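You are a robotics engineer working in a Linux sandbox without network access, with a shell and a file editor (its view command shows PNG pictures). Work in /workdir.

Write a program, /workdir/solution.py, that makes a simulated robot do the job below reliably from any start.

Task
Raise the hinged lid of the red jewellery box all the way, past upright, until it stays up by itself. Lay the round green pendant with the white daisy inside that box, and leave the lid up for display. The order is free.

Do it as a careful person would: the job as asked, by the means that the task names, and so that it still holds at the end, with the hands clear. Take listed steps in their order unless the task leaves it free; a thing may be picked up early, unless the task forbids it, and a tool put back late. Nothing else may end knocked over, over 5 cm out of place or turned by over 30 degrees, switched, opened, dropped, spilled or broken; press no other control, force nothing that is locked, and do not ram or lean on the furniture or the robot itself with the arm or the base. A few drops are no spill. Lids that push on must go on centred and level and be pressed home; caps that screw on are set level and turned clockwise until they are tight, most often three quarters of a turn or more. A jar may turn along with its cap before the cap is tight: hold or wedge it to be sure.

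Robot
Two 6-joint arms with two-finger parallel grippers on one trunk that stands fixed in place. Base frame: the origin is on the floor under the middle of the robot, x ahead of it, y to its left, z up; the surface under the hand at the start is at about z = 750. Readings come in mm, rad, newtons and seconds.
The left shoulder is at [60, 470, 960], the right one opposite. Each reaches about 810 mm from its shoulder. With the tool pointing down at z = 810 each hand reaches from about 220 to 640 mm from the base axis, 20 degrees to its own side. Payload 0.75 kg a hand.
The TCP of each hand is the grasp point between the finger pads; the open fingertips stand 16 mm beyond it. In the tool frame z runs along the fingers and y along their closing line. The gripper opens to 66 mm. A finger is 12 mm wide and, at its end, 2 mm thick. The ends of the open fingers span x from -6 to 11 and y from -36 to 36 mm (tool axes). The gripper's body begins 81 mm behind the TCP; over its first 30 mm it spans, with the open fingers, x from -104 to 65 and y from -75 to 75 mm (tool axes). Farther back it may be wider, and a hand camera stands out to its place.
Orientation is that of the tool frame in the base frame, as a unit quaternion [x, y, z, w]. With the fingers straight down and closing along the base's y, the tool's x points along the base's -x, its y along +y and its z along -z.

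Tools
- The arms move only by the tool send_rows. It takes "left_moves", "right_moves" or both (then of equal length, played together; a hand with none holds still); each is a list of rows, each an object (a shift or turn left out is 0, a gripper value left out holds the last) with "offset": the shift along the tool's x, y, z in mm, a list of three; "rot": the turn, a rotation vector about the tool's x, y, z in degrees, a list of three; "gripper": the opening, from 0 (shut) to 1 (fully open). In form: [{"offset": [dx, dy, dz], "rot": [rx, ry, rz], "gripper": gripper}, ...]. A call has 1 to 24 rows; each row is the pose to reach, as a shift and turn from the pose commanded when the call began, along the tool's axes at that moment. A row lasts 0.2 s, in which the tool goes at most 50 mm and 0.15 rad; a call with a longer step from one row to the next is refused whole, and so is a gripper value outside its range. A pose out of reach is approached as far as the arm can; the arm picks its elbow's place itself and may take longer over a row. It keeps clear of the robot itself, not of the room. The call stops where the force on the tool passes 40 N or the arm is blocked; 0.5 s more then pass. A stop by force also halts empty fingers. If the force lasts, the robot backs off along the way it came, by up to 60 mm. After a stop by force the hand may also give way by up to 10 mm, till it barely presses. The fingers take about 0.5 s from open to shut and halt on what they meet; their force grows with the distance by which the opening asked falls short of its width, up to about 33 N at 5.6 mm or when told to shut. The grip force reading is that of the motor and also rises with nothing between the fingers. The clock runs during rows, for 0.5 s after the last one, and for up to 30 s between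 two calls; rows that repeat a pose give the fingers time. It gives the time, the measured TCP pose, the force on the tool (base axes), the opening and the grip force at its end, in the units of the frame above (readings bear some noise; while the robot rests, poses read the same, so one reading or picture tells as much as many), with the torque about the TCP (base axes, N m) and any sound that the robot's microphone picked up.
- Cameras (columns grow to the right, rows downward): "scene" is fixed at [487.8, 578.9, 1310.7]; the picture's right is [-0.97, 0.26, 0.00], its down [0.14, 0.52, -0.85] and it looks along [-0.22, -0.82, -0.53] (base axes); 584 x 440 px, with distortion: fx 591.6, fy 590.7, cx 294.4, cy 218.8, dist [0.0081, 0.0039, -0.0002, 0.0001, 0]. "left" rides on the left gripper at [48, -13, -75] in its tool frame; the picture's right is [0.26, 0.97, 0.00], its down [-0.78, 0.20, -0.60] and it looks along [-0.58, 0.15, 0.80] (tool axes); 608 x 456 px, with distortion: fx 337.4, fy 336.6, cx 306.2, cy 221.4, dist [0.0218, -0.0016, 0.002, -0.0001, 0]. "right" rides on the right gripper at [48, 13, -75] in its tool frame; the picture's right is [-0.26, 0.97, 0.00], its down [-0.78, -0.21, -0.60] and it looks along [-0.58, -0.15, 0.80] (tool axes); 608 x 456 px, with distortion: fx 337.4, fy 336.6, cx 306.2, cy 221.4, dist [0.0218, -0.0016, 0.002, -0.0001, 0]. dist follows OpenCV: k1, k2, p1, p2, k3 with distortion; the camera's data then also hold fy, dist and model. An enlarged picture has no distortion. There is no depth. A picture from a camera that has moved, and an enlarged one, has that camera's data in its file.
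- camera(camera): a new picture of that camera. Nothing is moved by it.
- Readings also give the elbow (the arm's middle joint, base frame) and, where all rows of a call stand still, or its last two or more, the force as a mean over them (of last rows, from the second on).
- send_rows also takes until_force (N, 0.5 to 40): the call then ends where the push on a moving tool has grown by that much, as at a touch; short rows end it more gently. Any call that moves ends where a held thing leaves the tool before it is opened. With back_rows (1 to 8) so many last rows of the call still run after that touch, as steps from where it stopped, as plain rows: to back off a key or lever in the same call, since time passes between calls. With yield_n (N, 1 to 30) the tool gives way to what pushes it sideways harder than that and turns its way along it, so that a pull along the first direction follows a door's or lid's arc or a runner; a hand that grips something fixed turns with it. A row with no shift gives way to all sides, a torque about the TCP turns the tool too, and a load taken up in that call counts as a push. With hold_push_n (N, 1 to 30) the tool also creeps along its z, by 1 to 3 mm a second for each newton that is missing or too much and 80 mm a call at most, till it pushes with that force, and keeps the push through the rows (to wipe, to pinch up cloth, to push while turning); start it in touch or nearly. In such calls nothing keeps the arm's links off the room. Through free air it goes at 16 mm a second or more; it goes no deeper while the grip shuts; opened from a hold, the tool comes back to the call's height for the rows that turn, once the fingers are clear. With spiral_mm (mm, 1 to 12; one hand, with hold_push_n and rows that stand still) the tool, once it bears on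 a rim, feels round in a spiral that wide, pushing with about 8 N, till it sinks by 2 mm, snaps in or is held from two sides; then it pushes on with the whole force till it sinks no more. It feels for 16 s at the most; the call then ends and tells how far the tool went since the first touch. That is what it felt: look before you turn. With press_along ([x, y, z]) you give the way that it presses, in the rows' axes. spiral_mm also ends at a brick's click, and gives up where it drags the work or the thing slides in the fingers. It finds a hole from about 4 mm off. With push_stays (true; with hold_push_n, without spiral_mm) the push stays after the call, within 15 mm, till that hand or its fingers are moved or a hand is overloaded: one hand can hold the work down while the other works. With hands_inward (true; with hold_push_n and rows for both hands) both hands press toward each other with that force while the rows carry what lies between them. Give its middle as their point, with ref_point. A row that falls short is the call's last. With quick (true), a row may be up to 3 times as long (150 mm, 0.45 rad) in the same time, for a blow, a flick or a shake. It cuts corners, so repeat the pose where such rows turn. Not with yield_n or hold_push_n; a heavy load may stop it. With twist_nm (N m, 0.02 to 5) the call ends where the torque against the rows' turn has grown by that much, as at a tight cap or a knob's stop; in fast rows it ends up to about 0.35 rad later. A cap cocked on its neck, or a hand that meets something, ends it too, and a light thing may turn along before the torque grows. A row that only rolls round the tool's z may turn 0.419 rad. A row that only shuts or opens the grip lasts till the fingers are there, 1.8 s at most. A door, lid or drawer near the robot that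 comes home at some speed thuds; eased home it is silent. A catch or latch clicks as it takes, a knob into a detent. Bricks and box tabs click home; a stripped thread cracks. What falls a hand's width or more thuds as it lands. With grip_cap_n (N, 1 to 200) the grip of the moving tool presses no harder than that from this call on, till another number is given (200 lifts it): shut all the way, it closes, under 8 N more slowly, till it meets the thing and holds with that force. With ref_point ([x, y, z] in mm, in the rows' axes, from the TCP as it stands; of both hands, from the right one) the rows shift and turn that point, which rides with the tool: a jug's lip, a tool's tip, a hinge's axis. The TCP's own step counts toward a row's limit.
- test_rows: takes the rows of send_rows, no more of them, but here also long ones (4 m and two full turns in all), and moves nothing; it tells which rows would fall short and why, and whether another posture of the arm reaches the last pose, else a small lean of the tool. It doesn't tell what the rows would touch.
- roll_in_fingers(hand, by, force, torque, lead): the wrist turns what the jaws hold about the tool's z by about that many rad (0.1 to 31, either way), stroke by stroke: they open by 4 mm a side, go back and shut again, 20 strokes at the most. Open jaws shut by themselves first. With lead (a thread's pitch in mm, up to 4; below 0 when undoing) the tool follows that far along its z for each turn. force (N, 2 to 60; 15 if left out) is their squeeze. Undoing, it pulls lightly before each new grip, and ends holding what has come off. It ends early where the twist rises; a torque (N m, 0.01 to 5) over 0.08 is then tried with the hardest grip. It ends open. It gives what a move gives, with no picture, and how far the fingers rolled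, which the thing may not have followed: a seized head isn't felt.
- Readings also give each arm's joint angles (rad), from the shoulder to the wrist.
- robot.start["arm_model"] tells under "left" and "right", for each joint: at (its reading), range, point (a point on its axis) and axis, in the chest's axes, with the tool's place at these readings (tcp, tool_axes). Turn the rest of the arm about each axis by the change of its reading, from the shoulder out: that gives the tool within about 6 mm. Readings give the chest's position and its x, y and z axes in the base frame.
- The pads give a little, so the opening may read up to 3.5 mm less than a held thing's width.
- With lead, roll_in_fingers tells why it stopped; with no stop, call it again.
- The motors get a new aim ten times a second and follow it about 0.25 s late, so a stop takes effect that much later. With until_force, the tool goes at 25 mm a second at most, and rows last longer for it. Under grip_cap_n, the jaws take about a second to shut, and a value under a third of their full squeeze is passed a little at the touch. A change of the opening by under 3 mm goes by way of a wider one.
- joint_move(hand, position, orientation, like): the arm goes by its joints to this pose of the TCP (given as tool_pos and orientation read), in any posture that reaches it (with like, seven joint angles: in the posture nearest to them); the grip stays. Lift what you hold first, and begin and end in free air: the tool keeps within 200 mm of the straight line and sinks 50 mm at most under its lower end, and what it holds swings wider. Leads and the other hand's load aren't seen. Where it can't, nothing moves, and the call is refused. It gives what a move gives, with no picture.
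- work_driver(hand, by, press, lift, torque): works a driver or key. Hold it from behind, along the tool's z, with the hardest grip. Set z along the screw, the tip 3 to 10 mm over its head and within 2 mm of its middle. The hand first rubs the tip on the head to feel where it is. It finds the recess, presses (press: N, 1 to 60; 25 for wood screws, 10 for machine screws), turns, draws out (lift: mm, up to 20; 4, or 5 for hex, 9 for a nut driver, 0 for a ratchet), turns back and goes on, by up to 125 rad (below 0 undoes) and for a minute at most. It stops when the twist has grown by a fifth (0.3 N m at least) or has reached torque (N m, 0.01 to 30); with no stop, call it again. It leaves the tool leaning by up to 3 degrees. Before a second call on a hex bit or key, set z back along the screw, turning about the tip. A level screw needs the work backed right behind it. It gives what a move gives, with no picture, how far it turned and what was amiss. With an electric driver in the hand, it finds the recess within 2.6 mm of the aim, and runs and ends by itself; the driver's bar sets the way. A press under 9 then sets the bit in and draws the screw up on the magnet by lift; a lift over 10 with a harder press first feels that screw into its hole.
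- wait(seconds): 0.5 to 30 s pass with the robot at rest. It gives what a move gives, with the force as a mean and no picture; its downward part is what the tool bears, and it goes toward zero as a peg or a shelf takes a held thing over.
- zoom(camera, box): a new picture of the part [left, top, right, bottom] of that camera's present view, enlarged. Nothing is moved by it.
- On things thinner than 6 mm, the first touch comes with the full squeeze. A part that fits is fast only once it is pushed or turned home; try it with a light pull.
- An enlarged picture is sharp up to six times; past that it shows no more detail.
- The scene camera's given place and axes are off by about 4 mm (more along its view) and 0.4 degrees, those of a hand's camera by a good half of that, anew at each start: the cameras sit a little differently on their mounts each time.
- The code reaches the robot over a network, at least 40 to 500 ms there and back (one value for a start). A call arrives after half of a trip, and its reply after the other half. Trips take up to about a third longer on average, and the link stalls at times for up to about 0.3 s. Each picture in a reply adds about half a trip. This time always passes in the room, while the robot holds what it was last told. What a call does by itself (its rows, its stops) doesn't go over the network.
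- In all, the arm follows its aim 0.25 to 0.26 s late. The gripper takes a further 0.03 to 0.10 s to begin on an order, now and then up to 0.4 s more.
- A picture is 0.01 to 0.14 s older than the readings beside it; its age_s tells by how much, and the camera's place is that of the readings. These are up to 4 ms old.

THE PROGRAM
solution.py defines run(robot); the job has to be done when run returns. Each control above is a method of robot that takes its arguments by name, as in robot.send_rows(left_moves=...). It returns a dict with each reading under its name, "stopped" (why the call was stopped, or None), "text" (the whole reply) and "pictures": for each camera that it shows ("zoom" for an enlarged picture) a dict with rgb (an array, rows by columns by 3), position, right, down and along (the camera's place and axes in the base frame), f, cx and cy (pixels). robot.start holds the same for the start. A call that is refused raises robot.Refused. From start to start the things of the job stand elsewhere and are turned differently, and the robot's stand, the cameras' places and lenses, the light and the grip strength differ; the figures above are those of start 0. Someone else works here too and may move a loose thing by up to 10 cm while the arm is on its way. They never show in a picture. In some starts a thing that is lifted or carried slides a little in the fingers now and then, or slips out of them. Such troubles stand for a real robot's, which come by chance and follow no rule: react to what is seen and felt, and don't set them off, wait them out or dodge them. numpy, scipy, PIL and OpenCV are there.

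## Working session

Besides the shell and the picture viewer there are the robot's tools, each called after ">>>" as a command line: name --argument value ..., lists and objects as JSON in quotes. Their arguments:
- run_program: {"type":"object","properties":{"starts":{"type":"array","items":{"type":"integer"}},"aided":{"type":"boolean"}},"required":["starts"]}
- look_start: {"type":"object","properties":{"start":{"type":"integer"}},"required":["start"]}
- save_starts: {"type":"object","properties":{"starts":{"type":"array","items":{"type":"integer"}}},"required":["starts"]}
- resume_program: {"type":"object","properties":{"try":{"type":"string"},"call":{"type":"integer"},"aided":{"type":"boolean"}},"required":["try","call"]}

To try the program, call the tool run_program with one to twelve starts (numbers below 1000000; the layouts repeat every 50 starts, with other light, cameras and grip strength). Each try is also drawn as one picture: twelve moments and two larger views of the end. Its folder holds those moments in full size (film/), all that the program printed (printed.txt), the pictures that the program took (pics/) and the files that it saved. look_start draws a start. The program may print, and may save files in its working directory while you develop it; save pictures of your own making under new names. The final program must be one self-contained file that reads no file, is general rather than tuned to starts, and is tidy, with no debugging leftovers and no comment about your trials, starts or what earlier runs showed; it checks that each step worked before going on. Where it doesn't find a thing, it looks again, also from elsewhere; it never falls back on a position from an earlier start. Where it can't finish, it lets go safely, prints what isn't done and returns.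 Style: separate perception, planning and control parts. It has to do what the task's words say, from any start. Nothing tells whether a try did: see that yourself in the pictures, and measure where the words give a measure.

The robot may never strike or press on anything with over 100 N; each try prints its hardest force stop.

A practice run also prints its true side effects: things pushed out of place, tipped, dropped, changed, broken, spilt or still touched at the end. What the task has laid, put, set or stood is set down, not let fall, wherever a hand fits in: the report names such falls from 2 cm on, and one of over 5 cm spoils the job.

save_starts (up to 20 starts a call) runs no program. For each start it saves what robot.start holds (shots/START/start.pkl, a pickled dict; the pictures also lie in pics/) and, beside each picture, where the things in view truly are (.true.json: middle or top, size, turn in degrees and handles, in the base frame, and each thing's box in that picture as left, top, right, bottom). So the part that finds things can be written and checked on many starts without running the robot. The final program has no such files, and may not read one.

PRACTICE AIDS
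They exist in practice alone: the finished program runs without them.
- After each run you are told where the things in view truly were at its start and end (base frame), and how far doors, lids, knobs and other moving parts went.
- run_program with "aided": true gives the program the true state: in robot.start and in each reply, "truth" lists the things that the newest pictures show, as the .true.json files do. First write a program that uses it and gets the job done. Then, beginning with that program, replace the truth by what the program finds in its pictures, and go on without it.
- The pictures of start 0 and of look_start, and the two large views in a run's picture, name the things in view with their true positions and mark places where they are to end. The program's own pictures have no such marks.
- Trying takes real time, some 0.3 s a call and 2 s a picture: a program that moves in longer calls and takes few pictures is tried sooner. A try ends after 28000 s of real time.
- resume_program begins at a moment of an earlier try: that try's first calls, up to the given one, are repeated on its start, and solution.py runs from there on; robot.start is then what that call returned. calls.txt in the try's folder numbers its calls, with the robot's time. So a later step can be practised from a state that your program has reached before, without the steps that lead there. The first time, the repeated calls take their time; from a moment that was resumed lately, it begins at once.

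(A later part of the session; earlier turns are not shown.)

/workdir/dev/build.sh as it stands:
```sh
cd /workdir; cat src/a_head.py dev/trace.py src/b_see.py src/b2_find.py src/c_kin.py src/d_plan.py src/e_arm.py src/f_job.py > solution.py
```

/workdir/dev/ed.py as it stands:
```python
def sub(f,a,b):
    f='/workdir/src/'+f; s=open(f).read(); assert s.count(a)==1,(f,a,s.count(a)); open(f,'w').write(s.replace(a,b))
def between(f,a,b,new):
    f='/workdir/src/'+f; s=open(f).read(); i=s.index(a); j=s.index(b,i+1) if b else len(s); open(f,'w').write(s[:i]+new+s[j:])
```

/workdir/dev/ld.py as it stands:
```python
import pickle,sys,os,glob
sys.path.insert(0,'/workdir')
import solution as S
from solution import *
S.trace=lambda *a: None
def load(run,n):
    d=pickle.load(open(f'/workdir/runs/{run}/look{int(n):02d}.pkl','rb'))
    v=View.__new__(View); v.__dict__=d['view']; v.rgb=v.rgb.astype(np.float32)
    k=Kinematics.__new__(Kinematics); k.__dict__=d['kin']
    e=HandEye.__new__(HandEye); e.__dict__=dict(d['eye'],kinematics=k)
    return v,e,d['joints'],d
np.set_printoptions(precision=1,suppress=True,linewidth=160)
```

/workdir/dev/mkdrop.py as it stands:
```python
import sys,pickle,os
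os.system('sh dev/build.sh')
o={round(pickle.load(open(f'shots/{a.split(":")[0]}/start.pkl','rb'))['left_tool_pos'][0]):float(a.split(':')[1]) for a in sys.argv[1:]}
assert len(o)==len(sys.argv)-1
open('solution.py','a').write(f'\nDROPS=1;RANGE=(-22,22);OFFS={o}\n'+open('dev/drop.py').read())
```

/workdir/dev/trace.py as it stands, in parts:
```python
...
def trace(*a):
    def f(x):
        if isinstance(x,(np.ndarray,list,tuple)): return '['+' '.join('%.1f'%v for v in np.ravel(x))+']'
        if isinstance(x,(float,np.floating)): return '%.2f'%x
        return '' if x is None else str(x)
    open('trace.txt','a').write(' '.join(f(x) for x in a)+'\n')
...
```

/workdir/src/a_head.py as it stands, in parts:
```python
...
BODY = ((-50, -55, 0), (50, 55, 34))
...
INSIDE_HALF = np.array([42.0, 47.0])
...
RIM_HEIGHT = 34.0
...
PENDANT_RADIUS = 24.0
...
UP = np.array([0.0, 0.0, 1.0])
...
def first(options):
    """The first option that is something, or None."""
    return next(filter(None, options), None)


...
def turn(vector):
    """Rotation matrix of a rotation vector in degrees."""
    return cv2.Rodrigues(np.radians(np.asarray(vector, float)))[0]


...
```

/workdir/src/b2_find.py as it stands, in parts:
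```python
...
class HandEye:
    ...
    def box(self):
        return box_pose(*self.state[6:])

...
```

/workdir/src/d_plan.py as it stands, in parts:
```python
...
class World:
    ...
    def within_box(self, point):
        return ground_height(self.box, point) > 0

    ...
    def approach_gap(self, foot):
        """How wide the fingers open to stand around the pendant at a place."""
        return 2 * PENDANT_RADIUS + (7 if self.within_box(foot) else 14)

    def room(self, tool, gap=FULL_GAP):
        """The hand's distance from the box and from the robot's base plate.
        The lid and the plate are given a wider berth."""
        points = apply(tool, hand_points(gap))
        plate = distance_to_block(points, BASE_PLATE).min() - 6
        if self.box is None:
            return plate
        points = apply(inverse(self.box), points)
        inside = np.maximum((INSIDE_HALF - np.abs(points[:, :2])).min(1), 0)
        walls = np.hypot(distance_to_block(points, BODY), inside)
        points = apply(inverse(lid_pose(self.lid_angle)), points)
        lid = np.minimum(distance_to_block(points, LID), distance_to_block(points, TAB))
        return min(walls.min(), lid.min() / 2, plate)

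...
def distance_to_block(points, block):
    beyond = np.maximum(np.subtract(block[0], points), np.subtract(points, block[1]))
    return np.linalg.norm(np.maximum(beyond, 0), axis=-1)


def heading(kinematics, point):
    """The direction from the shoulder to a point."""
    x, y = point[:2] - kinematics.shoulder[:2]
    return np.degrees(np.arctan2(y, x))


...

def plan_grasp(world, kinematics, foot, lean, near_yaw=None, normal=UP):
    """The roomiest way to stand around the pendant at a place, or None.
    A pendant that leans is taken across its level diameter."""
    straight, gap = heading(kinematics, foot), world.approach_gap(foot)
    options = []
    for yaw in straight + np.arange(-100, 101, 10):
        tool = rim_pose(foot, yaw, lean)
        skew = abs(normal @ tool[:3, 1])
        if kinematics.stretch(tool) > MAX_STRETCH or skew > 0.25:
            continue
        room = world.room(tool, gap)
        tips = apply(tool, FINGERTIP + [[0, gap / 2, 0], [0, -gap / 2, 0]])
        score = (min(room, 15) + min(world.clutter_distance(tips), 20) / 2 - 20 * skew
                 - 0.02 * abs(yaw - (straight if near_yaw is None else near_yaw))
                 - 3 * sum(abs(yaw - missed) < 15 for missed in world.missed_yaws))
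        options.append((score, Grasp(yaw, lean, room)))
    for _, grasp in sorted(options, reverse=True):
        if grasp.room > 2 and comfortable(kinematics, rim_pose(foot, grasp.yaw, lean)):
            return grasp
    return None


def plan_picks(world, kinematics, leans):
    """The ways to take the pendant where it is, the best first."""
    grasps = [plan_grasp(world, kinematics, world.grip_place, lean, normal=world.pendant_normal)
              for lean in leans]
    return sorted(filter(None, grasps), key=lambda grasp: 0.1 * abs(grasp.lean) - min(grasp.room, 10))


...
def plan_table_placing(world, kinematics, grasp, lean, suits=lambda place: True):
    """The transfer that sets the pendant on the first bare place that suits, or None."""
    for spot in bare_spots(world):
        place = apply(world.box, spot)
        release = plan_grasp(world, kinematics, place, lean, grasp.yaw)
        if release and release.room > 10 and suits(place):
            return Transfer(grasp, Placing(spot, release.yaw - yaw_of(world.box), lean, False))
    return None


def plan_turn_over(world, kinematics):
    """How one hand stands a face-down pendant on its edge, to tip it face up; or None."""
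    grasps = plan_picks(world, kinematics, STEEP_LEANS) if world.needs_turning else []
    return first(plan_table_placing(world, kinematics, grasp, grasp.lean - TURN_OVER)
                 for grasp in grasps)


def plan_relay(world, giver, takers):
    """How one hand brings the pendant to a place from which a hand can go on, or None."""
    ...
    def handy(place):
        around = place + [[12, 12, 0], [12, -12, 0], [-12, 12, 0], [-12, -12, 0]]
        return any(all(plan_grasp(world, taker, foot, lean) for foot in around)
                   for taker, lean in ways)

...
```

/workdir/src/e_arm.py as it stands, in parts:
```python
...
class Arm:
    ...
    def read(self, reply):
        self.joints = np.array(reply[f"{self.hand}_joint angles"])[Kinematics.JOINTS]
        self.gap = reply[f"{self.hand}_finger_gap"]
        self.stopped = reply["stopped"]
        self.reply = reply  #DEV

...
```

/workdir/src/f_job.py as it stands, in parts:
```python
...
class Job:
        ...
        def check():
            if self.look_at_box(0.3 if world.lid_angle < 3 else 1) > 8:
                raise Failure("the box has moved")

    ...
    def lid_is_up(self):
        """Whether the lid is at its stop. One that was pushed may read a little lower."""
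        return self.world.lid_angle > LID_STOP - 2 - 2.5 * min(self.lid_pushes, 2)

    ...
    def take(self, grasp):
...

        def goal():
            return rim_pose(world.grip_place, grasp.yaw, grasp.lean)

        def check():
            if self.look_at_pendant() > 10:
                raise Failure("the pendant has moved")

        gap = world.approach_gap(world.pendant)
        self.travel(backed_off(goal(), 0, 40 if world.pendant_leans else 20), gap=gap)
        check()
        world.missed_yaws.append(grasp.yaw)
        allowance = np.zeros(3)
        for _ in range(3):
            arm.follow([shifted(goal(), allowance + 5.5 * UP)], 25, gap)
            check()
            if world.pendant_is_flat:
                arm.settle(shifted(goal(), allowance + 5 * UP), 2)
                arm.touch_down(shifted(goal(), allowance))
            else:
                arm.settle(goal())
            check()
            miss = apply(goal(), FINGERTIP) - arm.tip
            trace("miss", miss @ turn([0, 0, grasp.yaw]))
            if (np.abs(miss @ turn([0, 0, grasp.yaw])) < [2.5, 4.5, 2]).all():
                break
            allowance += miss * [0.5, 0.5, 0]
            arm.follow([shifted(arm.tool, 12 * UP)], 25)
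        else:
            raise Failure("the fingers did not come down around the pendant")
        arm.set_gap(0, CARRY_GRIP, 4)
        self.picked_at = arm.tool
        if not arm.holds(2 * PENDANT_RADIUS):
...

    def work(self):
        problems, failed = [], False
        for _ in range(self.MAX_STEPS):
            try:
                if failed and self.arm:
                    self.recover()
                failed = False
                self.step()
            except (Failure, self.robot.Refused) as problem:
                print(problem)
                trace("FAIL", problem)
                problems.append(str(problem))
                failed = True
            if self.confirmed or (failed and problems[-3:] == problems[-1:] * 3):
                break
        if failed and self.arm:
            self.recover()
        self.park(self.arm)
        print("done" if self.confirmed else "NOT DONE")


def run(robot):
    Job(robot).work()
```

```bash
cd /workdir && cat src/b_see.py src/b2_find.py
```

```text
# --------------------------------------------------------------------------
# Perception
# --------------------------------------------------------------------------

class View:
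    """A picture with its camera model; the camera frame is right, down, along."""

    def __init__(self, picture):
        self.rgb = cv2.GaussianBlur(np.asarray(picture["rgb"], np.float32), (0, 0), 0.8)
        axes = np.column_stack([picture[name] for name in ("right", "down", "along")])
        self.pose = pose(Rotation.from_matrix(axes).as_matrix(), picture["position"])
        self.f = picture["f"]
        self.matrix = np.array([[self.f, 0, picture["cx"]],
                                [0, picture.get("fy", self.f), picture["cy"]],
                                [0, 0, 1.0]])
        self.distortion = np.array(picture.get("dist", np.zeros(5)), float)
        self.hidden = np.zeros(self.rgb.shape[:2], bool)

    def rays(self, pixels):
        """Unit rays through pixels, in the camera frame."""
        pixels = np.asarray(pixels, float).reshape(-1, 1, 2)
        if not len(pixels):
            return np.zeros((0, 3))
        flat = cv2.undistortPoints(pixels, self.matrix, self.distortion).reshape(-1, 2)
        return unit(np.column_stack([flat, np.ones(len(flat))]))

    def pixels(self, points, camera):
        """Pixels of points, given in the same frame as the camera's pose. Far
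        outside the picture, where the lens model fails, it is not applied."""
        seen = apply(inverse(camera), points).reshape(-1, 3)
        seen[:, 2] = np.maximum(seen[:, 2], 1.0)
        beyond = np.maximum(np.linalg.norm(seen[:, :2], axis=1) / (1.5 * seen[:, 2]), 1.0)
        seen[:, 2] *= beyond
        pixels = cv2.projectPoints(seen, np.zeros(3), np.zeros(3), self.matrix, self.distortion)[0]
        return self.matrix[:2, 2] + (pixels[:, 0] - self.matrix[:2, 2]) * beyond[:, None]

    def region(self, points, camera, grow=0):
        """Mask of the pixels that the hull of these points covers."""
        mask = np.zeros(self.hidden.shape, np.uint8)
        if apply(inverse(camera), points)[:, 2].mean() > 0:
            hull = cv2.convexHull(np.rint(self.pixels(points, camera)).astype(np.int32))
            cv2.fillConvexPoly(mask, hull, 1)
        return grown(mask, grow)


def on_level(camera, rays, height):
    """Where camera rays meet a level plane."""
    directions = rays @ camera[:3, :3].T
    reach = (height - camera[2, 3]) / np.minimum(directions[:, 2:], -1e-3)
    return camera[:3, 3] + reach * directions


def grown(mask, pixels):
    disc = cv2.getStructuringElement(cv2.MORPH_ELLIPSE, (2 * pixels + 1,) * 2)
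    return cv2.dilate(mask.astype(np.uint8), disc) > 0


def pixels_of(mask):
    return np.column_stack(np.nonzero(mask)[::-1])


def centroid(mask):
    return pixels_of(mask).mean(0)


def share(mask, region):
    """The share of a region that a mask covers; next to none of a tiny region."""
    return (mask & region).sum() / (region.sum() + 20)


def hull_of(mask):
    hull = cv2.convexHull(pixels_of(mask))
    return cv2.fillConvexPoly(np.zeros(mask.shape, np.uint8), hull, 1) > 0


def blobs(mask, least_area):
    """Connected parts of a mask, the largest first."""
    count, labels, stats, _ = cv2.connectedComponentsWithStats(mask.astype(np.uint8))
    order = sorted(range(1, count), key=lambda i: -stats[i, cv2.CC_STAT_AREA])
    return [labels == i for i in order if stats[i, cv2.CC_STAT_AREA] >= least_area]


def crimson(view):
    """Mask of the box's colour, and a channel in which its edges stand out."""
    r, g, b = view.rgb.transpose(2, 0, 1)
    channel = r + b - 2 * g
    mask = (channel > 5 + 0.08 * (r + g + b)) & (g - b < 0.2 * (r - g)) & (r - b > 0.1 * (r - g))
    return mask & ~view.hidden, channel


def brass(view):
    r, g, b = view.rgb.transpose(2, 0, 1)
    channel = g - b
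    mask = (channel > np.minimum(6 + 0.27 * g, 45)) & (np.abs(r - g) < 0.8 * channel)
    return mask & ~view.hidden, channel


def green(view):
    r, g, b = view.rgb.transpose(2, 0, 1)
    channel = g - (r + b) / 2
    mask = (channel > 5 + 0.1 * g) & (g - r > 0.08 * g) & (g - b > 0.08 * g)
    return mask & ~view.hidden, channel


def bare_wood(view):
    r, g, b = view.rgb.transpose(2, 0, 1)
    channel = g - b
    warmth = channel / (g + 5)
    mask = ((channel > 3 + 1.5 * np.median(channel[~view.hidden])) & (r > g) & (r - g < 1.3 * channel)
            & (warmth > 0.07 + np.median(warmth[~view.hidden])))
    return grown(~grown(~mask, 2), 2) & ~view.hidden, channel


def profiles(image, points, normals, steps):
    """The image sampled along each point's normal."""
    where = (points[:, None] + normals[:, None] * steps[:, None]).astype(np.float32)
    return cv2.remap(image, where[..., 0], where[..., 1], cv2.INTER_LINEAR,
                     borderMode=cv2.BORDER_REPLICATE)


def steepest(points, normals, steps, slope):
    """The points moved along their normals to where the slope peaks."""
    weight = np.maximum(slope, 0) ** 4 + 1e-12
    return points + normals * ((weight * steps).sum(1) / weight.sum(1))[:, None]


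def outline(view, mask, channel, skip=None, count=300):
    """Rays to the sharp, unhidden parts of a mask's outer edge."""
    blocked = grown(view.hidden, 3) if skip is None else grown(view.hidden, 3) | skip
    blocked[:4] = blocked[-4:] = blocked[:, :4] = blocked[:, -4:] = True
    steps = np.arange(-4, 4.1, 0.5)
    found = [np.zeros((0, 2))]
    for contour in cv2.findContours(mask.astype(np.uint8), cv2.RETR_EXTERNAL,
                                    cv2.CHAIN_APPROX_NONE)[0]:
        points = contour[:, 0]
        if len(points) < 20:
            continue
        along = np.roll(points, -4, 0) - np.roll(points, 4, 0)
        normals = unit(np.column_stack([-along[:, 1], along[:, 0]]))
        values = profiles(channel, points, normals, steps)
        slope = -np.gradient(values, 0.5, axis=1)
        sharp = slope.max(1) > np.maximum(2.5, 0.1 * values.max(1))
        keep = sharp & ~blocked[points[:, 1], points[:, 0]]
        found.append(steepest(points, normals, steps, slope)[keep])
    found = np.vstack(found)
    return view.rays(found[::max(1, len(found) // count)])


def outside_block(block, to_camera, rays, radius):
    """The angle by which each ray passes outside a block with rounded edges."""
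    points = apply(to_camera, corners(block, radius))
    flat = points[:, :2] / np.maximum(points[:, 2:], 1.0)
    starts = points[cv2.convexHull(flat.astype(np.float32), returnPoints=False).ravel()]
    ends = np.roll(starts, -1, 0)
    along = unit(ends - starts)
    foot = starts - along * (starts * along).sum(1, keepdims=True)
    planes = unit(np.cross(ends, starts)) - radius * foot / (foot ** 2).sum(1, keepdims=True)
    return (rays @ planes.T).max(1)


def softened(errors, scale):
    """Residuals whose squares follow a Cauchy loss."""
    return np.sign(errors) * scale * np.sqrt(np.log1p((errors / scale) ** 2))


class BoxOutline:
    """The edges of the box and of its tab in one picture."""

    def __init__(self, view, blob):
        self.view = view
        self.brass, self.brass_channel = brass(view)
        self.edge = outline(view, blob, crimson(view)[1], grown(self.brass | green(view)[0], 4))
        self.tab_edge = np.zeros((0, 3))

    def find_tab(self, camera, box, angle):
        """Adopts the brass patch that lies where this pose puts the tab."""
        self.tab_edge = np.zeros((0, 3))
        expected = self.view.region(apply(box @ lid_pose(angle), corners(TAB, -3)), camera)
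        for patch in blobs(self.brass, 0.1 * expected.sum() + 10):
            if (patch & expected).sum() > 0.6 * patch.sum():
                self.tab_edge = outline(self.view, patch, self.brass_channel, count=60)
                return

    def errors(self, camera, box, angle):
        """How far, in pixels, each edge point lies from the model's outline."""
        body = inverse(camera) @ box
        lid = body @ lid_pose(angle)
        red = np.minimum(outside_block(BODY, body, self.edge, EDGE_RADIUS),
                         outside_block(LID, lid, self.edge, EDGE_RADIUS))
        return self.view.f * np.r_[red, outside_block(TAB, lid, self.tab_edge, 0.8)]


def finger_edges(view, mount):
    """Tool-frame points on the open fingers' outline, their pixels and normals."""
    points, pixels, normals = [], [], []
    for side in (-1, 1):
        for start, end, count in (((-2.3, 33.5, 14), (-17.4, 37.5, -29), 25),
                                  ((6.3, 33.3, 16), (-0.1, 33.3, 16), 10),
                                  ((14.2, 46.7, -12), (8.7, 36.3, 14), 25)):
            points.append(np.linspace(start, end, count) * [1, side, 1])
            pixels.append(view.pixels(points[-1], mount))
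            along = unit(pixels[-1][-1] - pixels[-1][0])
            normals.append(np.tile([-side * along[1], side * along[0]], (count, 1)))
    return np.vstack(points), np.vstack(pixels), np.vstack(normals)


def finger_hull(gap, side):
    """Corners of one finger in the tool frame."""
    shape = np.array([[-1.6, 0, 16], [8.3, 0, 16], [-1.6, 2.4, 16], [8.3, 2.4, 16],
                      [-25, 6.4, -49], [32, 6.4, -49], [-16, 28, -49], [22.5, 28, -49]])
    return (shape + [0, gap / 2, 0]) * [1, side, 1]


def measure_mount(view, nominal):
    """A hand camera's pose in the tool frame, from the outline of the open
    fingers, and how well that outline showed (0 to 1)."""
    image = cv2.GaussianBlur(np.log(view.rgb + 20), (0, 0), 1.2)
    slope_x, slope_y = cv2.Sobel(image, -1, 1, 0) / 8, cv2.Sobel(image, -1, 0, 1) / 8
    points, pixels, normals = finger_edges(view, nominal)
    seen = apply(inverse(nominal), points)
    shifts = np.mgrid[-7:7.1:0.5, -7:7.1:0.5, -13.5:14:1.5].reshape(3, -1).T
    moved = seen - shifts[:, None]
    where = pixels + view.f * (moved[..., :2] / moved[..., 2:] - seen[:, :2] / seen[:, 2:])
    where = np.rint(where).astype(int).clip(0, np.array(image.shape[1::-1]) - 1)
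    u, v = where[..., 0], where[..., 1]
    slope = (slope_x[v, u] * normals[:, :1] + slope_y[v, u] * normals[:, 1:]).max(2)
    scores = np.tanh(slope / 0.06).mean(1)

    def mount(change):
        return nominal @ pose(turn(change[3:]), change[:3])

    def residuals(change, edge, across):
        errors = ((finger_edges(view, mount(change))[1] - edge) * across).sum(1)
        return np.r_[softened(errors, 0.7), change / [3, 3, 6, 0.15, 0.15, 0.3]]

    change = np.r_[shifts[scores.argmax()], 0, 0, 0]
    for width in (4, 2.5):
        _, pixels, normals = finger_edges(view, mount(change))
        steps = np.arange(-width, width + 0.1, 0.5)
        values = profiles(np.sqrt(view.rgb + 10), pixels, normals, steps)
        edge = steepest(pixels, normals, steps, np.linalg.norm(np.gradient(values, axis=1), axis=2))
        change = least_squares(residuals, change, args=(edge, normals)).x
    return mount(change), scores.max()


BoxSight = namedtuple("BoxSight", "pose angle agreement")
Disc = namedtuple("Disc", "middle normal painted")


def lid_region(view, camera, box, angle):
    return view.region(apply(box @ lid_pose(angle), corners(LID)), camera)


def box_region(view, camera, box, angle, grow=0):
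    body = view.region(apply(box, corners(BODY)), camera)
    return grown(body | lid_region(view, camera, box, angle), grow)


def fit_box(view, camera, blob):
    """The box that best explains a crimson patch, seen from a known pose, or None."""
    seen = BoxOutline(view, blob)
    ray = view.rays(centroid(blob))
    per_mm = view.f / np.linalg.norm(on_level(camera, ray, TABLE_Z + 30)[0] - camera[:3, 3])
    if len(seen.edge) < 60 or not 4000 < blob.sum() / per_mm ** 2 < 80000:
        return None

    def residuals(x, scale):
        errors = seen.errors(camera, box_pose(*x[:4]), x[4]) / per_mm
        beyond = x[4] - np.clip(x[4], 0, LID_STOP)
        return np.r_[softened(errors, scale), (x[3] - TABLE_Z) / 2, 10 * beyond]

    best = None
    for angle, middle in ((0, [0, 0, 25]), (50, [10, 0, 45]), (100, [30, 0, 45])):
        x, y, _ = on_level(camera, ray, TABLE_Z + middle[2])[0] - middle
        for yaw in (0, -35, 35):
            fit = least_squares(residuals, [x, y, yaw, TABLE_Z, angle], args=(5,), max_nfev=30).x
            seen.find_tab(camera, box_pose(*fit[:4]), fit[4])
            fit = least_squares(residuals, fit, args=(1.5,), max_nfev=30).x
            box = box_pose(*fit[:4])
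            region = box_region(view, camera, box, fit[4]) & ~view.hidden
            close = np.abs(seen.errors(camera, box, fit[4])) < max(1.5 * per_mm, 1.5)
            agreement = close.mean() * (region & blob).sum() / (region | blob).sum()
            if agreement > (0.5 if best is None else best.agreement):
                foot = on_level(camera, unit(apply(inverse(camera), [box[:3, 3]])), TABLE_Z)[0]
                best = BoxSight(pose(box[:3, :3], foot), fit[4], agreement)
    return best


def find_box(view, camera):
    """The box, shut or open, anywhere in a picture; or None."""
    mask = crimson(view)[0]
    sights = [fit_box(view, camera, blob & mask) for blob in blobs(grown(mask, 2), 400)[:3]]
    return max(filter(None, sights), key=lambda sight: sight.agreement, default=None)


class PendantOutline:
    """The rim of the pendant's upper face, and the daisy's heart, in one picture."""

    def __init__(self, view, face, channel, heart, painted=True):
        self.view = view
        self.painted = painted
        self.edge = outline(view, face, channel)
        self.heart = view.rays(heart)

    def middle(self, camera, height=PENDANT_THICKNESS):
        """Where the heart is, if it is this high above the table."""
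        return on_level(camera, self.heart, TABLE_Z + height)[0]

    def errors(self, camera, middle, normal=UP):
        """How far, in pixels, each rim point lies from the rim of this disc."""
        middle, normal = apply(inverse(camera), middle), normal @ camera[:3, :3]
        facing = self.edge @ normal
        spokes = self.edge * (middle @ normal / facing)[:, None] - middle
        tangents = np.cross(normal, unit(spokes))
        shortening = np.abs(facing) / np.linalg.norm(np.cross(tangents, self.edge), axis=1)
        off = np.linalg.norm(spokes, axis=1) - PENDANT_RADIUS
        return off * shortening * self.view.f / np.linalg.norm(middle)

    def fit(self, camera):
        """The disc that explains the outline, level if that will do; or None.
        Of the two slants that give one outline, the heart tells the true one."""
        def normal(x):
            return turn([*x[3:], 0]) @ UP if len(x) > 3 else UP

        def residuals(x, scale):
            return softened(self.errors(camera, x[:3], normal(x)), scale)

        if len(self.edge) < 60:
            return None
        best, best_score = None, 0.45
        level = [(PENDANT_THICKNESS,), (RIM_HEIGHT + PENDANT_THICKNESS,)]
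        leaning = [(22, 50, 0), (22, -50, 0), (22, 0, 50), (22, 0, -50)]
        for height, *tilt in level + leaning if self.painted else level:
            x = np.r_[self.middle(camera, height), tilt]
            for scale in (4, 1):
                x = least_squares(residuals, x, args=(scale,), method="lm", max_nfev=200).x
            off_heart = self.view.f * np.linalg.norm(self.heart - unit(apply(inverse(camera), x[:3])))
            score = (np.mean(np.abs(self.errors(camera, x[:3], normal(x))) < 1)
                     - 0.2 * np.tanh(off_heart / 4) - 0.05 * bool(tilt))
            if score > best_score and -12 < x[2] - TABLE_Z < 55 and normal(x)[2] > -0.1:
                best, best_score = Disc(x[:3], normal(x), self.painted), score
        self.score = best_score  #DEV
        return best


def pendant_sized(view, camera, mask):
    """The hulls of those patches of a mask that are about as wide as the pendant."""
    for blob in blobs(~grown(~grown(mask, 2), 2), 25):
        rays = view.rays(cv2.convexHull(pixels_of(blob)))
        angle = np.linalg.norm(rays[:, None] - rays, axis=2).max()
        places = [on_level(camera, view.rays(centroid(blob)), TABLE_Z + z) for z in (0, RIM_HEIGHT)]
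        on_table, on_rim = angle * np.linalg.norm(np.vstack(places) - camera[:3, 3], axis=1)
        if on_table > 1.5 * PENDANT_RADIUS and on_rim < 2.5 * PENDANT_RADIUS:
            yield hull_of(blob)


def find_daisy(view, camera):
    """The green disc with a ring of white petals, anywhere in a picture; or None."""
    mask, channel = green(view)
    yellow = brass(view)[0]
    darkest = view.rgb.min(2)
    pale = darkest > 0.7 * view.rgb.max(2)
    best, best_likeness = None, 1.25
    for face in pendant_sized(view, camera, mask):
        white = pixels_of(face & pale & (darkest > 1.2 * np.median(darkest[face & mask])))
        border = face & grown(~face, 1 + int(np.sqrt(face.sum()) / 25))
        shape = inverse(4 * np.cov(pixels_of(face).T) + 0.1 * np.eye(2))
        for heart in blobs(yellow & face, 0.015 * face.sum()) + [face]:
            spokes = white - centroid(heart)
            radii = np.sqrt((spokes @ shape * spokes).sum(1))
            petals = np.sum((radii > 0.3) & (radii < 0.6)) / (face.sum() * (0.6 ** 2 - 0.3 ** 2))
            likeness = petals + mask[border].mean() + 0.05 * (heart.sum() < 0.1 * face.sum())
            if likeness > best_likeness:
                best, best_likeness = PendantOutline(view, face, channel, centroid(heart)), likeness
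    return best


def find_back(view, camera, near):
    """A bare wooden disc of the pendant's size around a place, or None."""
    mask, channel = bare_wood(view)
    for face in pendant_sized(view, camera, mask):
        seen = PendantOutline(view, face, channel, centroid(face), painted=False)
        if (mask[face].mean() > 0.8 and np.linalg.norm(seen.middle(camera) - near) < 250
                and seen.fit(camera)):
            return seen
    return None


def find_pendant(view, camera, dropped_at):
    """The pendant's outline, or None. Once dropped, it may show its back."""
    seen = find_daisy(view, camera)
    return seen if seen or dropped_at is None else find_back(view, camera, dropped_at)


def find_clutter(view, camera, middle):
    """Points of the table around middle that bright or coloured things cover."""
    grid = np.stack(np.mgrid[-240:241:4, -240:241:4, 0:1], -1)[:, :, 0] + middle
    where = view.pixels(grid, camera).reshape(*grid.shape[:2], 2).astype(np.float32)
    shown = cv2.remap(np.uint8(~view.hidden), where, None, cv2.INTER_NEAREST) > 0
    colour = cv2.remap(view.rgb, where, None, cv2.INTER_LINEAR)
    colour[~shown] = np.median(colour[shown], axis=0)
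    odd = np.log((colour + 15) / (cv2.medianBlur(np.uint8(colour), 35) + 15.0))
    return grid[shown & ((odd.mean(2) > 0.55) | (np.ptp(odd, axis=2) > 0.3))]


class HandEye:
    """Learns from one hand's pictures where that hand truly is.

    The state holds the offsets of the six joint readings (degrees), the box's
    x, y and yaw, and the table's height. What these leave unexplained in the
    newest picture is kept as a small local correction.
    """

    LOCAL_SPREAD = np.array([0.8, 0.8, 1.0, 0.25, 0.25, 0.25])

    def __init__(self, kinematics, mount):
        self.kinematics = kinematics
        self.mount = mount
        self.state = np.r_[np.zeros(9), TABLE_Z]
        self.covariance = np.diag([1.2, 0.5, 0.7, 2.5, 1.8, 2.5, 7, 7, 0.7, 3]) ** 2
        self.local = np.zeros(6)

    @property
    def box(self):
        return box_pose(*self.state[6:])

    @property
    def table(self):
        return self.state[9]

    def expect_box(self, box, spread=(7, 7, 0.7)):
        """Forgets where the box was, and takes this pose as a first guess."""
        self.state[6:9] = *box[:2, 3], yaw_of(box)
        self.covariance[6:9] = self.covariance[:, 6:9] = 0
        self.covariance[6:9, 6:9] = np.diag(spread) ** 2

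    def tool(self, joints):
        return nudged(self.kinematics.forward(joints + np.radians(self.state[:6])), self.local)

    def camera(self, joints):
        return self.tool(joints) @ self.mount

    def joints_for(self, tool, seed):
        """The joint readings at which the hand truly has this pose, or None."""
        offsets = np.radians(self.state[:6])
        joints = self.kinematics.solve(nudged(tool, -self.local), seed + offsets)
        return None if joints is None else joints - offsets

    def _unpack(self, x, joints):
        state = self.state + np.linalg.cholesky(self.covariance) @ x[:10]
        tool = self.kinematics.forward(joints + np.radians(state[:6]))
        return nudged(tool, x[10:16] * self.LOCAL_SPREAD) @ self.mount, state, x[16:]

    def _fit(self, x, joints, errors, scale):
        """One robust fit. Each unknown in x counts in its own standard deviations."""
        def residuals(x):
            pixels = softened(errors(*self._unpack(x, joints)), scale)
            return np.r_[pixels * 7 / np.sqrt(len(pixels) * scale), x]

        return least_squares(residuals, x, method="lm", max_nfev=600)

    def _adopt(self, fit, joints):
        root = np.linalg.cholesky(self.covariance)
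        self.state = self._unpack(fit.x, joints)[1]
        self.local = fit.x[10:16] * self.LOCAL_SPREAD
        self.covariance = root @ inverse(fit.jac.T @ fit.jac)[:10, :10] @ root.T
        self.covariance += np.diag([0.05] * 6 + [1, 1, 0.3, 0.1]) ** 2

    def see_box(self, view, joints, angle, angle_spread):
        """Fits the box, with its lid near this angle. None if the picture disagrees."""
        mask = crimson(view)[0]
        expected = box_region(view, self.camera(joints), self.box, angle, 15)
        parts = [blob for blob in blobs(mask, 0.01 * expected.sum() + 50)
                 if (blob & expected).sum() > 0.4 * blob.sum()]
        if not parts:
            return None
        seen = BoxOutline(view, np.any(parts, axis=0))
        if len(seen.edge) < 100:
            return None

        def model(camera, state, extra):
            return camera, box_pose(*state[6:]), angle + angle_spread * extra[0]

        def errors(*unknowns):
            return seen.errors(*model(*unknowns))

        x = np.zeros(17)
        for scale in (12, 3):
            x = self._fit(x, joints, errors, scale).x
        seen.find_tab(*model(*self._unpack(x, joints)))
        fit = self._fit(x, joints, errors, 1)
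        camera, box, lid = model(*self._unpack(fit.x, joints))
        agreement = np.mean(np.abs(seen.errors(camera, box, lid)) < 2)
        lid_shows = share(hull_of(np.any(parts, axis=0)), lid_region(view, camera, box, lid) & ~view.hidden)
        lid_is_higher = share(mask, lid_region(view, camera, box, LID_STOP) & ~view.hidden
                              & ~box_region(view, camera, box, lid, 8))
        trace("box", agreement, lid_shows, lid_is_higher, np.linalg.norm(fit.x), lid, len(seen.tab_edge), self._unpack(fit.x, joints)[1], fit.x[10:16] * self.LOCAL_SPREAD)
        plausible = (np.linalg.norm(fit.x) < 6 and np.linalg.norm(fit.x[6:9]) < 3
                     and -4 < lid < LID_STOP + 5)
        if agreement < 0.7 or lid_shows < 0.7 or lid_is_higher > 0.6 or not plausible:
            return None
        self._adopt(fit, joints)
        return BoxSight(box, lid, agreement)

    def see_pendant(self, view, joints, dropped_at):
        """The pendant's upper face, or None. One that lies flat also gauges the hand."""
        seen = find_pendant(view, self.camera(joints), dropped_at)
        disc = seen and seen.fit(self.camera(joints))
        if not disc:
            return None
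        trace("disc", disc.middle, apply(inverse(self.box), disc.middle), 100 * disc.normal, seen.score)
        top = ground_height(self.box, disc.middle) + PENDANT_THICKNESS
        if tilt_of(disc.normal) > 8 or disc.middle[2] > self.table + top + 8:
            return disc

        def model(camera, state, extra):
            return camera, np.r_[disc.middle[:2] + 40 * extra, state[9] + top]

        def errors(*unknowns):
            return seen.errors(*model(*unknowns))

        fit = self._fit(self._fit(np.zeros(18), joints, errors, 4).x, joints, errors, 1)
        camera, middle = model(*self._unpack(fit.x, joints))
        agreement = np.mean(np.abs(seen.errors(camera, middle)) < 2)
        trace("pendant", agreement, np.linalg.norm(fit.x), middle, self._unpack(fit.x, joints)[1], fit.x[10:16] * self.LOCAL_SPREAD)
        if agreement < 0.5 or np.linalg.norm(fit.x) > 7:
            return None
        self._adopt(fit, joints)
        return Disc(middle, UP, disc.painted)
```

```bash
cd /workdir && cat dev/pl.py dev/drop.py dev/sum.sh dev/ed.py dev/lk.py; ls runs | tail -30
```

```text
exec(open('dev/ld.py').read())
import json,time
st=pickle.load(open(f'shots/0/start.pkl','rb'));K={h:Kinematics(st,h) for h in SIDE}
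def plan(w):
    t=time.time()
    order=sorted(K,key=lambda h:np.linalg.norm(K[h].shoulder-w.pendant))
    for (n,f),h in product((('D',plan_delivery),('T',plan_turn_over),('R',partial(plan_relay,takers=list(K.values())))),order):
        p=f(w,K[h])
        if p: return f'{n}{h[0]} y{p.grasp.yaw:.0f} l{p.grasp.lean} r{p.grasp.room:.0f}>{"" if n=="D" else apply(w.box,p.placing.spot)[:2].astype(int)}y{p.placing.yaw:.0f} l{p.placing.lean}'+(' %.0fs'%(time.time()-t) if time.time()-t>1.5 else '')
    return '-- %.0fs'%(time.time()-t)
if len(sys.argv)==1:
  for s in range(40):
    T={t['name']:t for c in('left','right','scene') for t in json.load(open(f'shots/{s}/pics/000_{c}.true.json'))['things']}
    w=World();w.box=box_pose(*T['red jewellery box']['centre'][:2],0);w.pendant=np.r_[T['daisy pendant']['centre'][:2],750]
    h=min(K,key=lambda h:np.linalg.norm(K[h].shoulder-w.box[:3,3]));sw=plan_swing(w,K[h])
    w.lid_angle=104
    print(s,w.box[:2,3],h[0],sw,plan(w),end='\n' if s%2 else ' | ')
else:
  for b in ((395,18),(395,68),(395,118),(445,18),(445,68),(445,118),(495,68),(495,-28),(495,18),(495,118)):
    print(b)
    for name,p,n,up in [('in-lean y%d'%y,(-30,y,23),(.68,0,.73),1) for y in (0,8,-12)]+[('in-steep',(-33,3,28),(.93,0,.36),1),('out-steep',(-57,3,24),(-.95,0,.3),1),('rim',(-46,0,37),(0,0,1),1),('near',(-76,0,3),(0,0,1),1),('down out',(-90,8,3),(0,0,1),0),('down in',(-4,9,8),(0,0,1),0),('down in2',(-4,-9,8),(0,0,1),0)]:
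        w=World();w.box=box_pose(*b,0);w.lid_angle=105;w.note_pendant(Disc(apply(w.box,p),np.array(n,float),up))
        print('  ',name,plan(w),end=' |')
    print()
def run(robot):
    import random
    rnd=random.Random(str(robot.start['left_tool_pos']))
    job=Job(robot); carry=job.carry; n=[0]
    def bad(goal):
        w=job.world; arm=job.arm
        if n[0]<DROPS and w.within_box(apply(goal,FINGERTIP)):
            n[0]+=1
            x=-46+OFFS.get(round(robot.start["left_tool_pos"][0]),rnd.uniform(*RANGE)); start=arm.tool
            for s in np.linspace(0,1,200):
                g=nudged(start,s*difference(goal,start))
                if apply(inverse(w.box)@g,FINGERTIP+[2.4,0,0])[0]>x: break
            arm.follow([at_height(g,start[2,3])],120); arm.set_gap(54); print('dropped at',round(x+46,1))
            raise Failure('dev drop %d'%n[0])
        carry(goal)
    job.carry=bad; job.work(); job.Z(job.world.box[:3,3]+[-30,0,20],70)
for d in runs/$1_*; do echo "== $d"; grep -E "^(FAIL|STOP|miss|laid|confirm|plan|leans|disc.*XX)" $d/trace.txt | cut -c1-110; done
def sub(f,a,b):
    f='/workdir/src/'+f; s=open(f).read(); assert s.count(a)==1,(f,a,s.count(a)); open(f,'w').write(s.replace(a,b))
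def between(f,a,b,new):
    f='/workdir/src/'+f; s=open(f).read(); i=s.index(a); j=s.index(b,i+1) if b else len(s); open(f,'w').write(s[:i]+new+s[j:])
import pickle,sys,cv2,numpy as np
sys.path.insert(0,'dev')
run=sys.argv[1];cols=int(sys.argv[2]);ims=[]
for a in sys.argv[3:]:
    r,n=(a.split(':') if ':' in a else (run,a))
    d=pickle.load(open(f'runs/{r}/look{int(n):02d}.pkl','rb'))
    im=(255*(d['view']['rgb'].astype(np.float32).clip(0,255)/255)**0.75).astype(np.uint8)[...,::-1].copy()
    im=cv2.resize(im,(456,342),interpolation=cv2.INTER_AREA)
    cv2.putText(im,a,(5,20),0,0.6,(0,255,255),2);ims.append(im)
while len(ims)%cols: ims.append(ims[0]*0)
cv2.imwrite('dev/m.png',np.vstack([np.hstack(ims[i:i+cols]) for i in range(0,len(ims),cols)]))
006_start8
007_start0
007_start8
008_start0
008_start1
008_start15
008_start32
009_start15
010_start15
011_start15
012_start15
013_start15
013_start23
013_start24
013_start3
014_start11
014_start2
014_start30
014_start4
014_start7
014_start9
015_start2
015_start30
015_start4
015_start9
016_start11
016_start15
016_start4
016_start7
016_start8
```

```bash
cd /workdir && cp -r src src_v2 && python3 - <<'E'
exec(open('dev/ed.py').read())
sub('d_plan.py','''        inside = np.maximum((INSIDE_HALF - np.abs(points[:, :2])).min(1), 0)
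        walls = np.hypot(distance_to_block(points, BODY), inside)
''','''        walls = distance_to_walls(points)
''')
sub('d_plan.py','''def heading(kinematics, point):''','''def distance_to_walls(points):
    """How far points (box frame) lie outside the box's walls; below zero within them."""
    across = np.maximum((INSIDE_HALF - np.abs(points[:, :2])).min(1),
                        (np.abs(points[:, :2]) - BODY[1][:2]).max(1))
    beyond = np.column_stack([across, points[:, 2] - RIM_HEIGHT])
    return np.linalg.norm(np.maximum(beyond, 0), axis=1) + np.minimum(beyond.max(1), 0)


def heading(kinematics, point):''')
sub('d_plan.py','''def plan_grasp(world, kinematics, foot, lean, near_yaw=None, normal=UP):''','''def plan_grasp(world, kinematics, foot, lean, least_room, near_yaw=None, normal=UP):''')
sub('d_plan.py','''if grasp.room > 2 and comfortable''','''if grasp.room > least_room and comfortable''')
sub('d_plan.py','''    """The ways to take the pendant where it is, the best first."""
    grasps = [plan_grasp(world, kinematics, world.grip_place, lean, normal=world.pendant_normal)
              for lean in leans]''','''    """The ways to take the pendant where it is, the best first. At need the
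    fingers may brush the box, which slides."""
    grasps = [plan_grasp(world, kinematics, world.grip_place, lean, -2.5, normal=world.pendant_normal)
              for lean in leans]''')
sub('d_plan.py','''        release = plan_grasp(world, kinematics, place, lean, grasp.yaw)
        if release and release.room > 10 and suits(place):''','''        release = plan_grasp(world, kinematics, place, lean, 10, grasp.yaw)
        if release and suits(place):''')
sub('d_plan.py','''plan_grasp(world, taker, foot, lean) for''','''plan_grasp(world, taker, foot, lean, 5) for''')
E
sh dev/build.sh; cat dev/ld.py; time python3 dev/pl.py odd
```

```text
import pickle,sys,os,glob
sys.path.insert(0,'/workdir')
import solution as S
from solution import *
S.trace=lambda *a: None
def load(run,n):
    d=pickle.load(open(f'/workdir/runs/{run}/look{int(n):02d}.pkl','rb'))
    v=View.__new__(View); v.__dict__=d['view']; v.rgb=v.rgb.astype(np.float32)
    k=Kinematics.__new__(Kinematics); k.__dict__=d['kin']
    e=HandEye.__new__(HandEye); e.__dict__=dict(d['eye'],kinematics=k)
    return v,e,d['joints'],d
np.set_printoptions(precision=1,suppress=True,linewidth=160)
(395, 18)
   in-lean y0 Dl y4 l0 r0>y-40 l20 |   in-lean y8 Dl y-5 l0 r0>y-40 l20 |   in-lean y-12 Dl y3 l0 r0>y-40 l20 |   in-steep Dl y4 l0 r0>y-40 l20 |   out-steep Rl y2 l0 r0>[285  18]y6 l0 |   rim Dl y-57 l20 r18>y-40 l20 |   near Dl y-0 l20 r19>y-40 l20 |   down out Tl y39 l40 r7>[285  48]y-102 l-30 |   down in Tr y106 l40 r-2>[360 -87]y-48 l-30 |   down in2 Tl y-104 l40 r-2>[285  48]y-102 l-30 |
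(395, 68)
   in-lean y0 Dl y-3 l0 r0>y-40 l20 |   in-lean y8 Dl y-2 l0 r0>y-40 l20 |   in-lean y-12 Dl y-4 l0 r0>y-40 l20 |   in-steep Dl y-3 l10 r1>y-40 l20 |   out-steep Rl y5 l0 r-2>[285  68]y9 l0 |   rim Dl y-54 l20 r17>y-40 l20 |   near Dl y-7 l20 r15>y-40 l20 |   down out Tl y42 l40 r7>[285  83]y-100 l-30 |   down in Rl y-140 l-10 r2>[360 173]y-105 l-10 |   down in2 Rl y-51 l0 r0>[300  -7]y-13 l0 |
(395, 118)
   in-lean y0 Dl y1 l0 r0>y-40 l20 |   in-lean y8 Dl y2 l0 r0>y-40 l20 |   in-lean y-12 Dl y0 l0 r0>y-40 l20 |   in-steep Dl y1 l10 r2>y-40 l20 |   out-steep Rl y-2 l0 r0>[285 118]y3 l0 |   rim Dl y-51 l20 r16>y-40 l20 |   near Dl y-4 l20 r17>y-40 l20 |   down out Tl y35 l40 r7>[285 133]y-96 l-30 |   down in Rl y-136 l0 r2>[360 223]y-119 l0 |   down in2 Rl y-47 l0 r0>[360  13]y-67 l0 |
(445, 18)
   in-lean y0 Dl y8 l0 r0>y-40 l20 |   in-lean y8 Dl y-1 l0 r0>y-40 l20 |   in-lean y-12 Dl y-2 l10 r-1>y-40 l20 |   in-steep Dl y-2 l10 r2>y-40 l20 |   out-steep Rl y-4 l0 r-1>[335  18]y-9 l0 |   rim Dl y-53 l20 r17>y-40 l20 |   near Dl y-6 l20 r16>y-40 l20 |   down out Tl y-16 l40 r23>[335  33]y-128 l-30 |   down in Tl y21 l40 r-2>[410 123]y45 l-30 |   down in2 Tl y-20 l40 r-2>[335  18]y-129 l-30 |
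(445, 68)
   in-lean y0 Dl y2 l0 r0>y-40 l20 |   in-lean y8 Dl y2 l0 r0>y-40 l20 |   in-lean y-12 Dl y1 l0 r0>y-40 l20 |   in-steep Dl y2 l10 r2>y-40 l20 |   out-steep Rl y-1 l0 r1>[335  68]y-6 l0 |   rim Dl y-50 l20 r15>y-40 l20 |   near Dl y-2 l20 r18>y-40 l20 |   down out Tl y-3 l40 r31>[335  83]y-105 l-30 |   down in Rl y-136 l0 r2>[410 173]y-110 l0 |   down in2 Rl y-47 l0 r0>[335  53]y-47 l0 |
(445, 118)
   in-lean y0 Dl y-5 l0 r0>y-40 l20 |   in-lean y8 Dl y-4 l0 r0>y-40 l20 |   in-lean y-12 Dl y4 l0 r0>y-40 l20 |   in-steep Dl y-5 l0 r0>y-40 l20 |   out-steep Rl y3 l0 r-1>[335 118]y8 l0 |   rim Dl y-56 l20 r18>y-40 l20 |   near Dl y1 l20 r18>y-40 l20 |   down out Tl y1 l40 r32>[335 133]y-101 l-30 |   down in Rl y-42 l0 r0>[410 223]y-65 l0 |   down in2 Rl y-133 l0 r2>[410  13]y-123 l0 |
(495, 68)
   in-lean y0 Dl y-5 l0 r0>y-40 l20 |   in-lean y8 Dl y-4 l0 r0>y-40 l20 |   in-lean y-12 Dl y4 l10 r-1>y-40 l20 |   in-steep Dl y-5 l0 r0>y-40 l20 |   out-steep Rl y3 l0 r-1>[385  68]y-1 l0 |   rim Dl y-56 l20 r18>y-40 l20 |   near Dl y2 l20 r18>y-40 l20 |   down out Tl y1 l40 r32>[385  83]y-110 l-30 |   down in Rl y-142 l-10 r2>[460 173]y-107 l-10 |   down in2 Tl y-104 l40 r-2>[385  53]y-122 l-30 |
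(495, -28)
   in-lean y0 Dr y7 l10 r-1>y40 l20 |   in-lean y8 Dr y-2 l20 r-1>y40 l20 |   in-lean y-12 Dr y-3 l10 r-1>y40 l20 |   in-steep Dr y-2 l20 r2>y40 l20 |   out-steep Rr y-0 l10 r1>[385 -28]y4 l10 |   rim Dr y59 l20 r19>y40 l20 |   near Dr y1 l20 r19>y40 l20 |   down out Tr y13 l40 r26>[385 -13]y145 l-30 |   down in Tr y106 l40 r-2>[385 -13]y145 l-30 |   down in2 Tl y-20 l45 r-2>[385 -13]y-156 l-25 |
(495, 18)
   in-lean y0 Dl y2 l20 r-1>y-40 l20 |   in-lean y8 Dl y-8 l10 r-1>y-40 l20 |   in-lean y-12 Dl y1 l20 r-2>y-40 l20 |   in-steep Dl y2 l20 r2>y-40 l20 |   out-steep Rl y-0 l10 r1>[385  18]y-4 l10 |   rim Dl y-49 l20 r15>y-40 l20 |   near Dl y-2 l20 r18>y-40 l20 |   down out Tl y-12 l40 r26>[385  33]y-133 l-30 |   down in Rl y-96 l20 r-1>[460 123]y-91 l20 |   down in2 Rl y-27 l20 r1>[385   3]y-25 l20 |
(495, 118)
   in-lean y0 Dl y-1 l0 r0>y-40 l20 |   in-lean y8 Dl y-0 l0 r0>y-40 l20 |   in-lean y-12 Dl y-2 l0 r0>y-40 l20 |   in-steep Dl y-1 l10 r2>y-40 l20 |   out-steep Rl y-3 l0 r-1>[385 118]y-7 l0 |   rim Dl y-52 l20 r16>y-40 l20 |   near Dl y-4 l20 r17>y-40 l20 |   down out Tl y5 l40 r30>[385 133]y-106 l-30 |   down in Tl y21 l40 r-2>[460 223]y48 l-30 |   down in2 Rl y-40 l0 r0>[385 103]y-38 l0 |
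real	0m9.955s
user	0m10.080s
sys	0m0.044s
```

```bash
cd /workdir && python3 - <<'E'
exec(open('dev/ed.py').read())
sub('d_plan.py','''                 for grasp in grasps)


def plan_relay''','''                 for grasp in grasps if grasp.room > 2)


def plan_relay''')
sub('d_plan.py','''    @property
    def pendant_is_laid(self):
        """Whether it lies in the box: flat and face up, unless that was given up."""
        neat = self.pendant_is_flat and self.face_up
        return self.within_box(self.pendant) and (neat or not self.particular)
''','''    @property
    def pendant_is_neat(self):
        return self.pendant_is_flat and self.face_up

    @property
    def pendant_is_laid(self):
        """Whether it lies in the box: neatly, unless that was given up."""
        return self.within_box(self.pendant) and (self.pendant_is_neat or not self.particular)
''')
between('f_job.py','    def work(self):','def run(robot):','''    def attempt(self, action):
        """Carries out an action; returns what went wrong, or None."""
        try:
            action()
        except (Failure, self.robot.Refused) as problem:
            print(f"Setback: {problem}")
            trace("FAIL", problem)
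            return str(problem)
        return None

    def report(self):
        world = self.world
        if not self.lid_is_up():
            print("Not done: the lid is not all the way up.")
        if self.box_lost or world.pendant is None or not world.within_box(world.pendant):
            print("Not done: the pendant was not seen in the box.")
        elif not world.pendant_is_neat:
            print("Not done: the pendant is in the box, but not flat and face up.")
        elif self.confirmed:
            print("Done: the lid is up and the pendant lies in the box.")
        else:
            print("Not done: the last check.")

    def work(self):
        """Takes steps until the job is confirmed. When it gets stuck or drags
        on, it settles for a pendant that lies in the box in any way."""
        problems = []
        while not self.confirmed and len(problems) < self.MAX_STEPS:
            problem = self.attempt(self.step)
            problems.append(problem)
            if problem and self.arm and self.attempt(self.recover):
                self.attempt(self.recover)
            stuck = problem and problems[-4:] == [problem] * 4
            if stuck and not self.world.particular:
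                break
            if stuck or len(problems) > self.MAX_STEPS / 2:
                self.world.particular = False
        if self.arm:
            self.attempt(partial(self.park, self.arm))
        self.report()


''')
sub('f_job.py','''            if (np.abs(miss @ turn([0, 0, grasp.yaw])) < [2.5, 4.5, 2]).all():''','''            if (np.abs(miss @ turn([0, 0, grasp.yaw])) < [2.5, play, 2]).all():''')
sub('f_job.py','''        gap = world.approach_gap(world.pendant)
''','''        gap = world.approach_gap(world.pendant)
        play = min(gap / 2 - PENDANT_RADIUS, 4.5)
''')
E
python3 dev/mkdrop.py 4:-9 7:9 11:17 15:-3 8:-13
```

```text
(no output)
```

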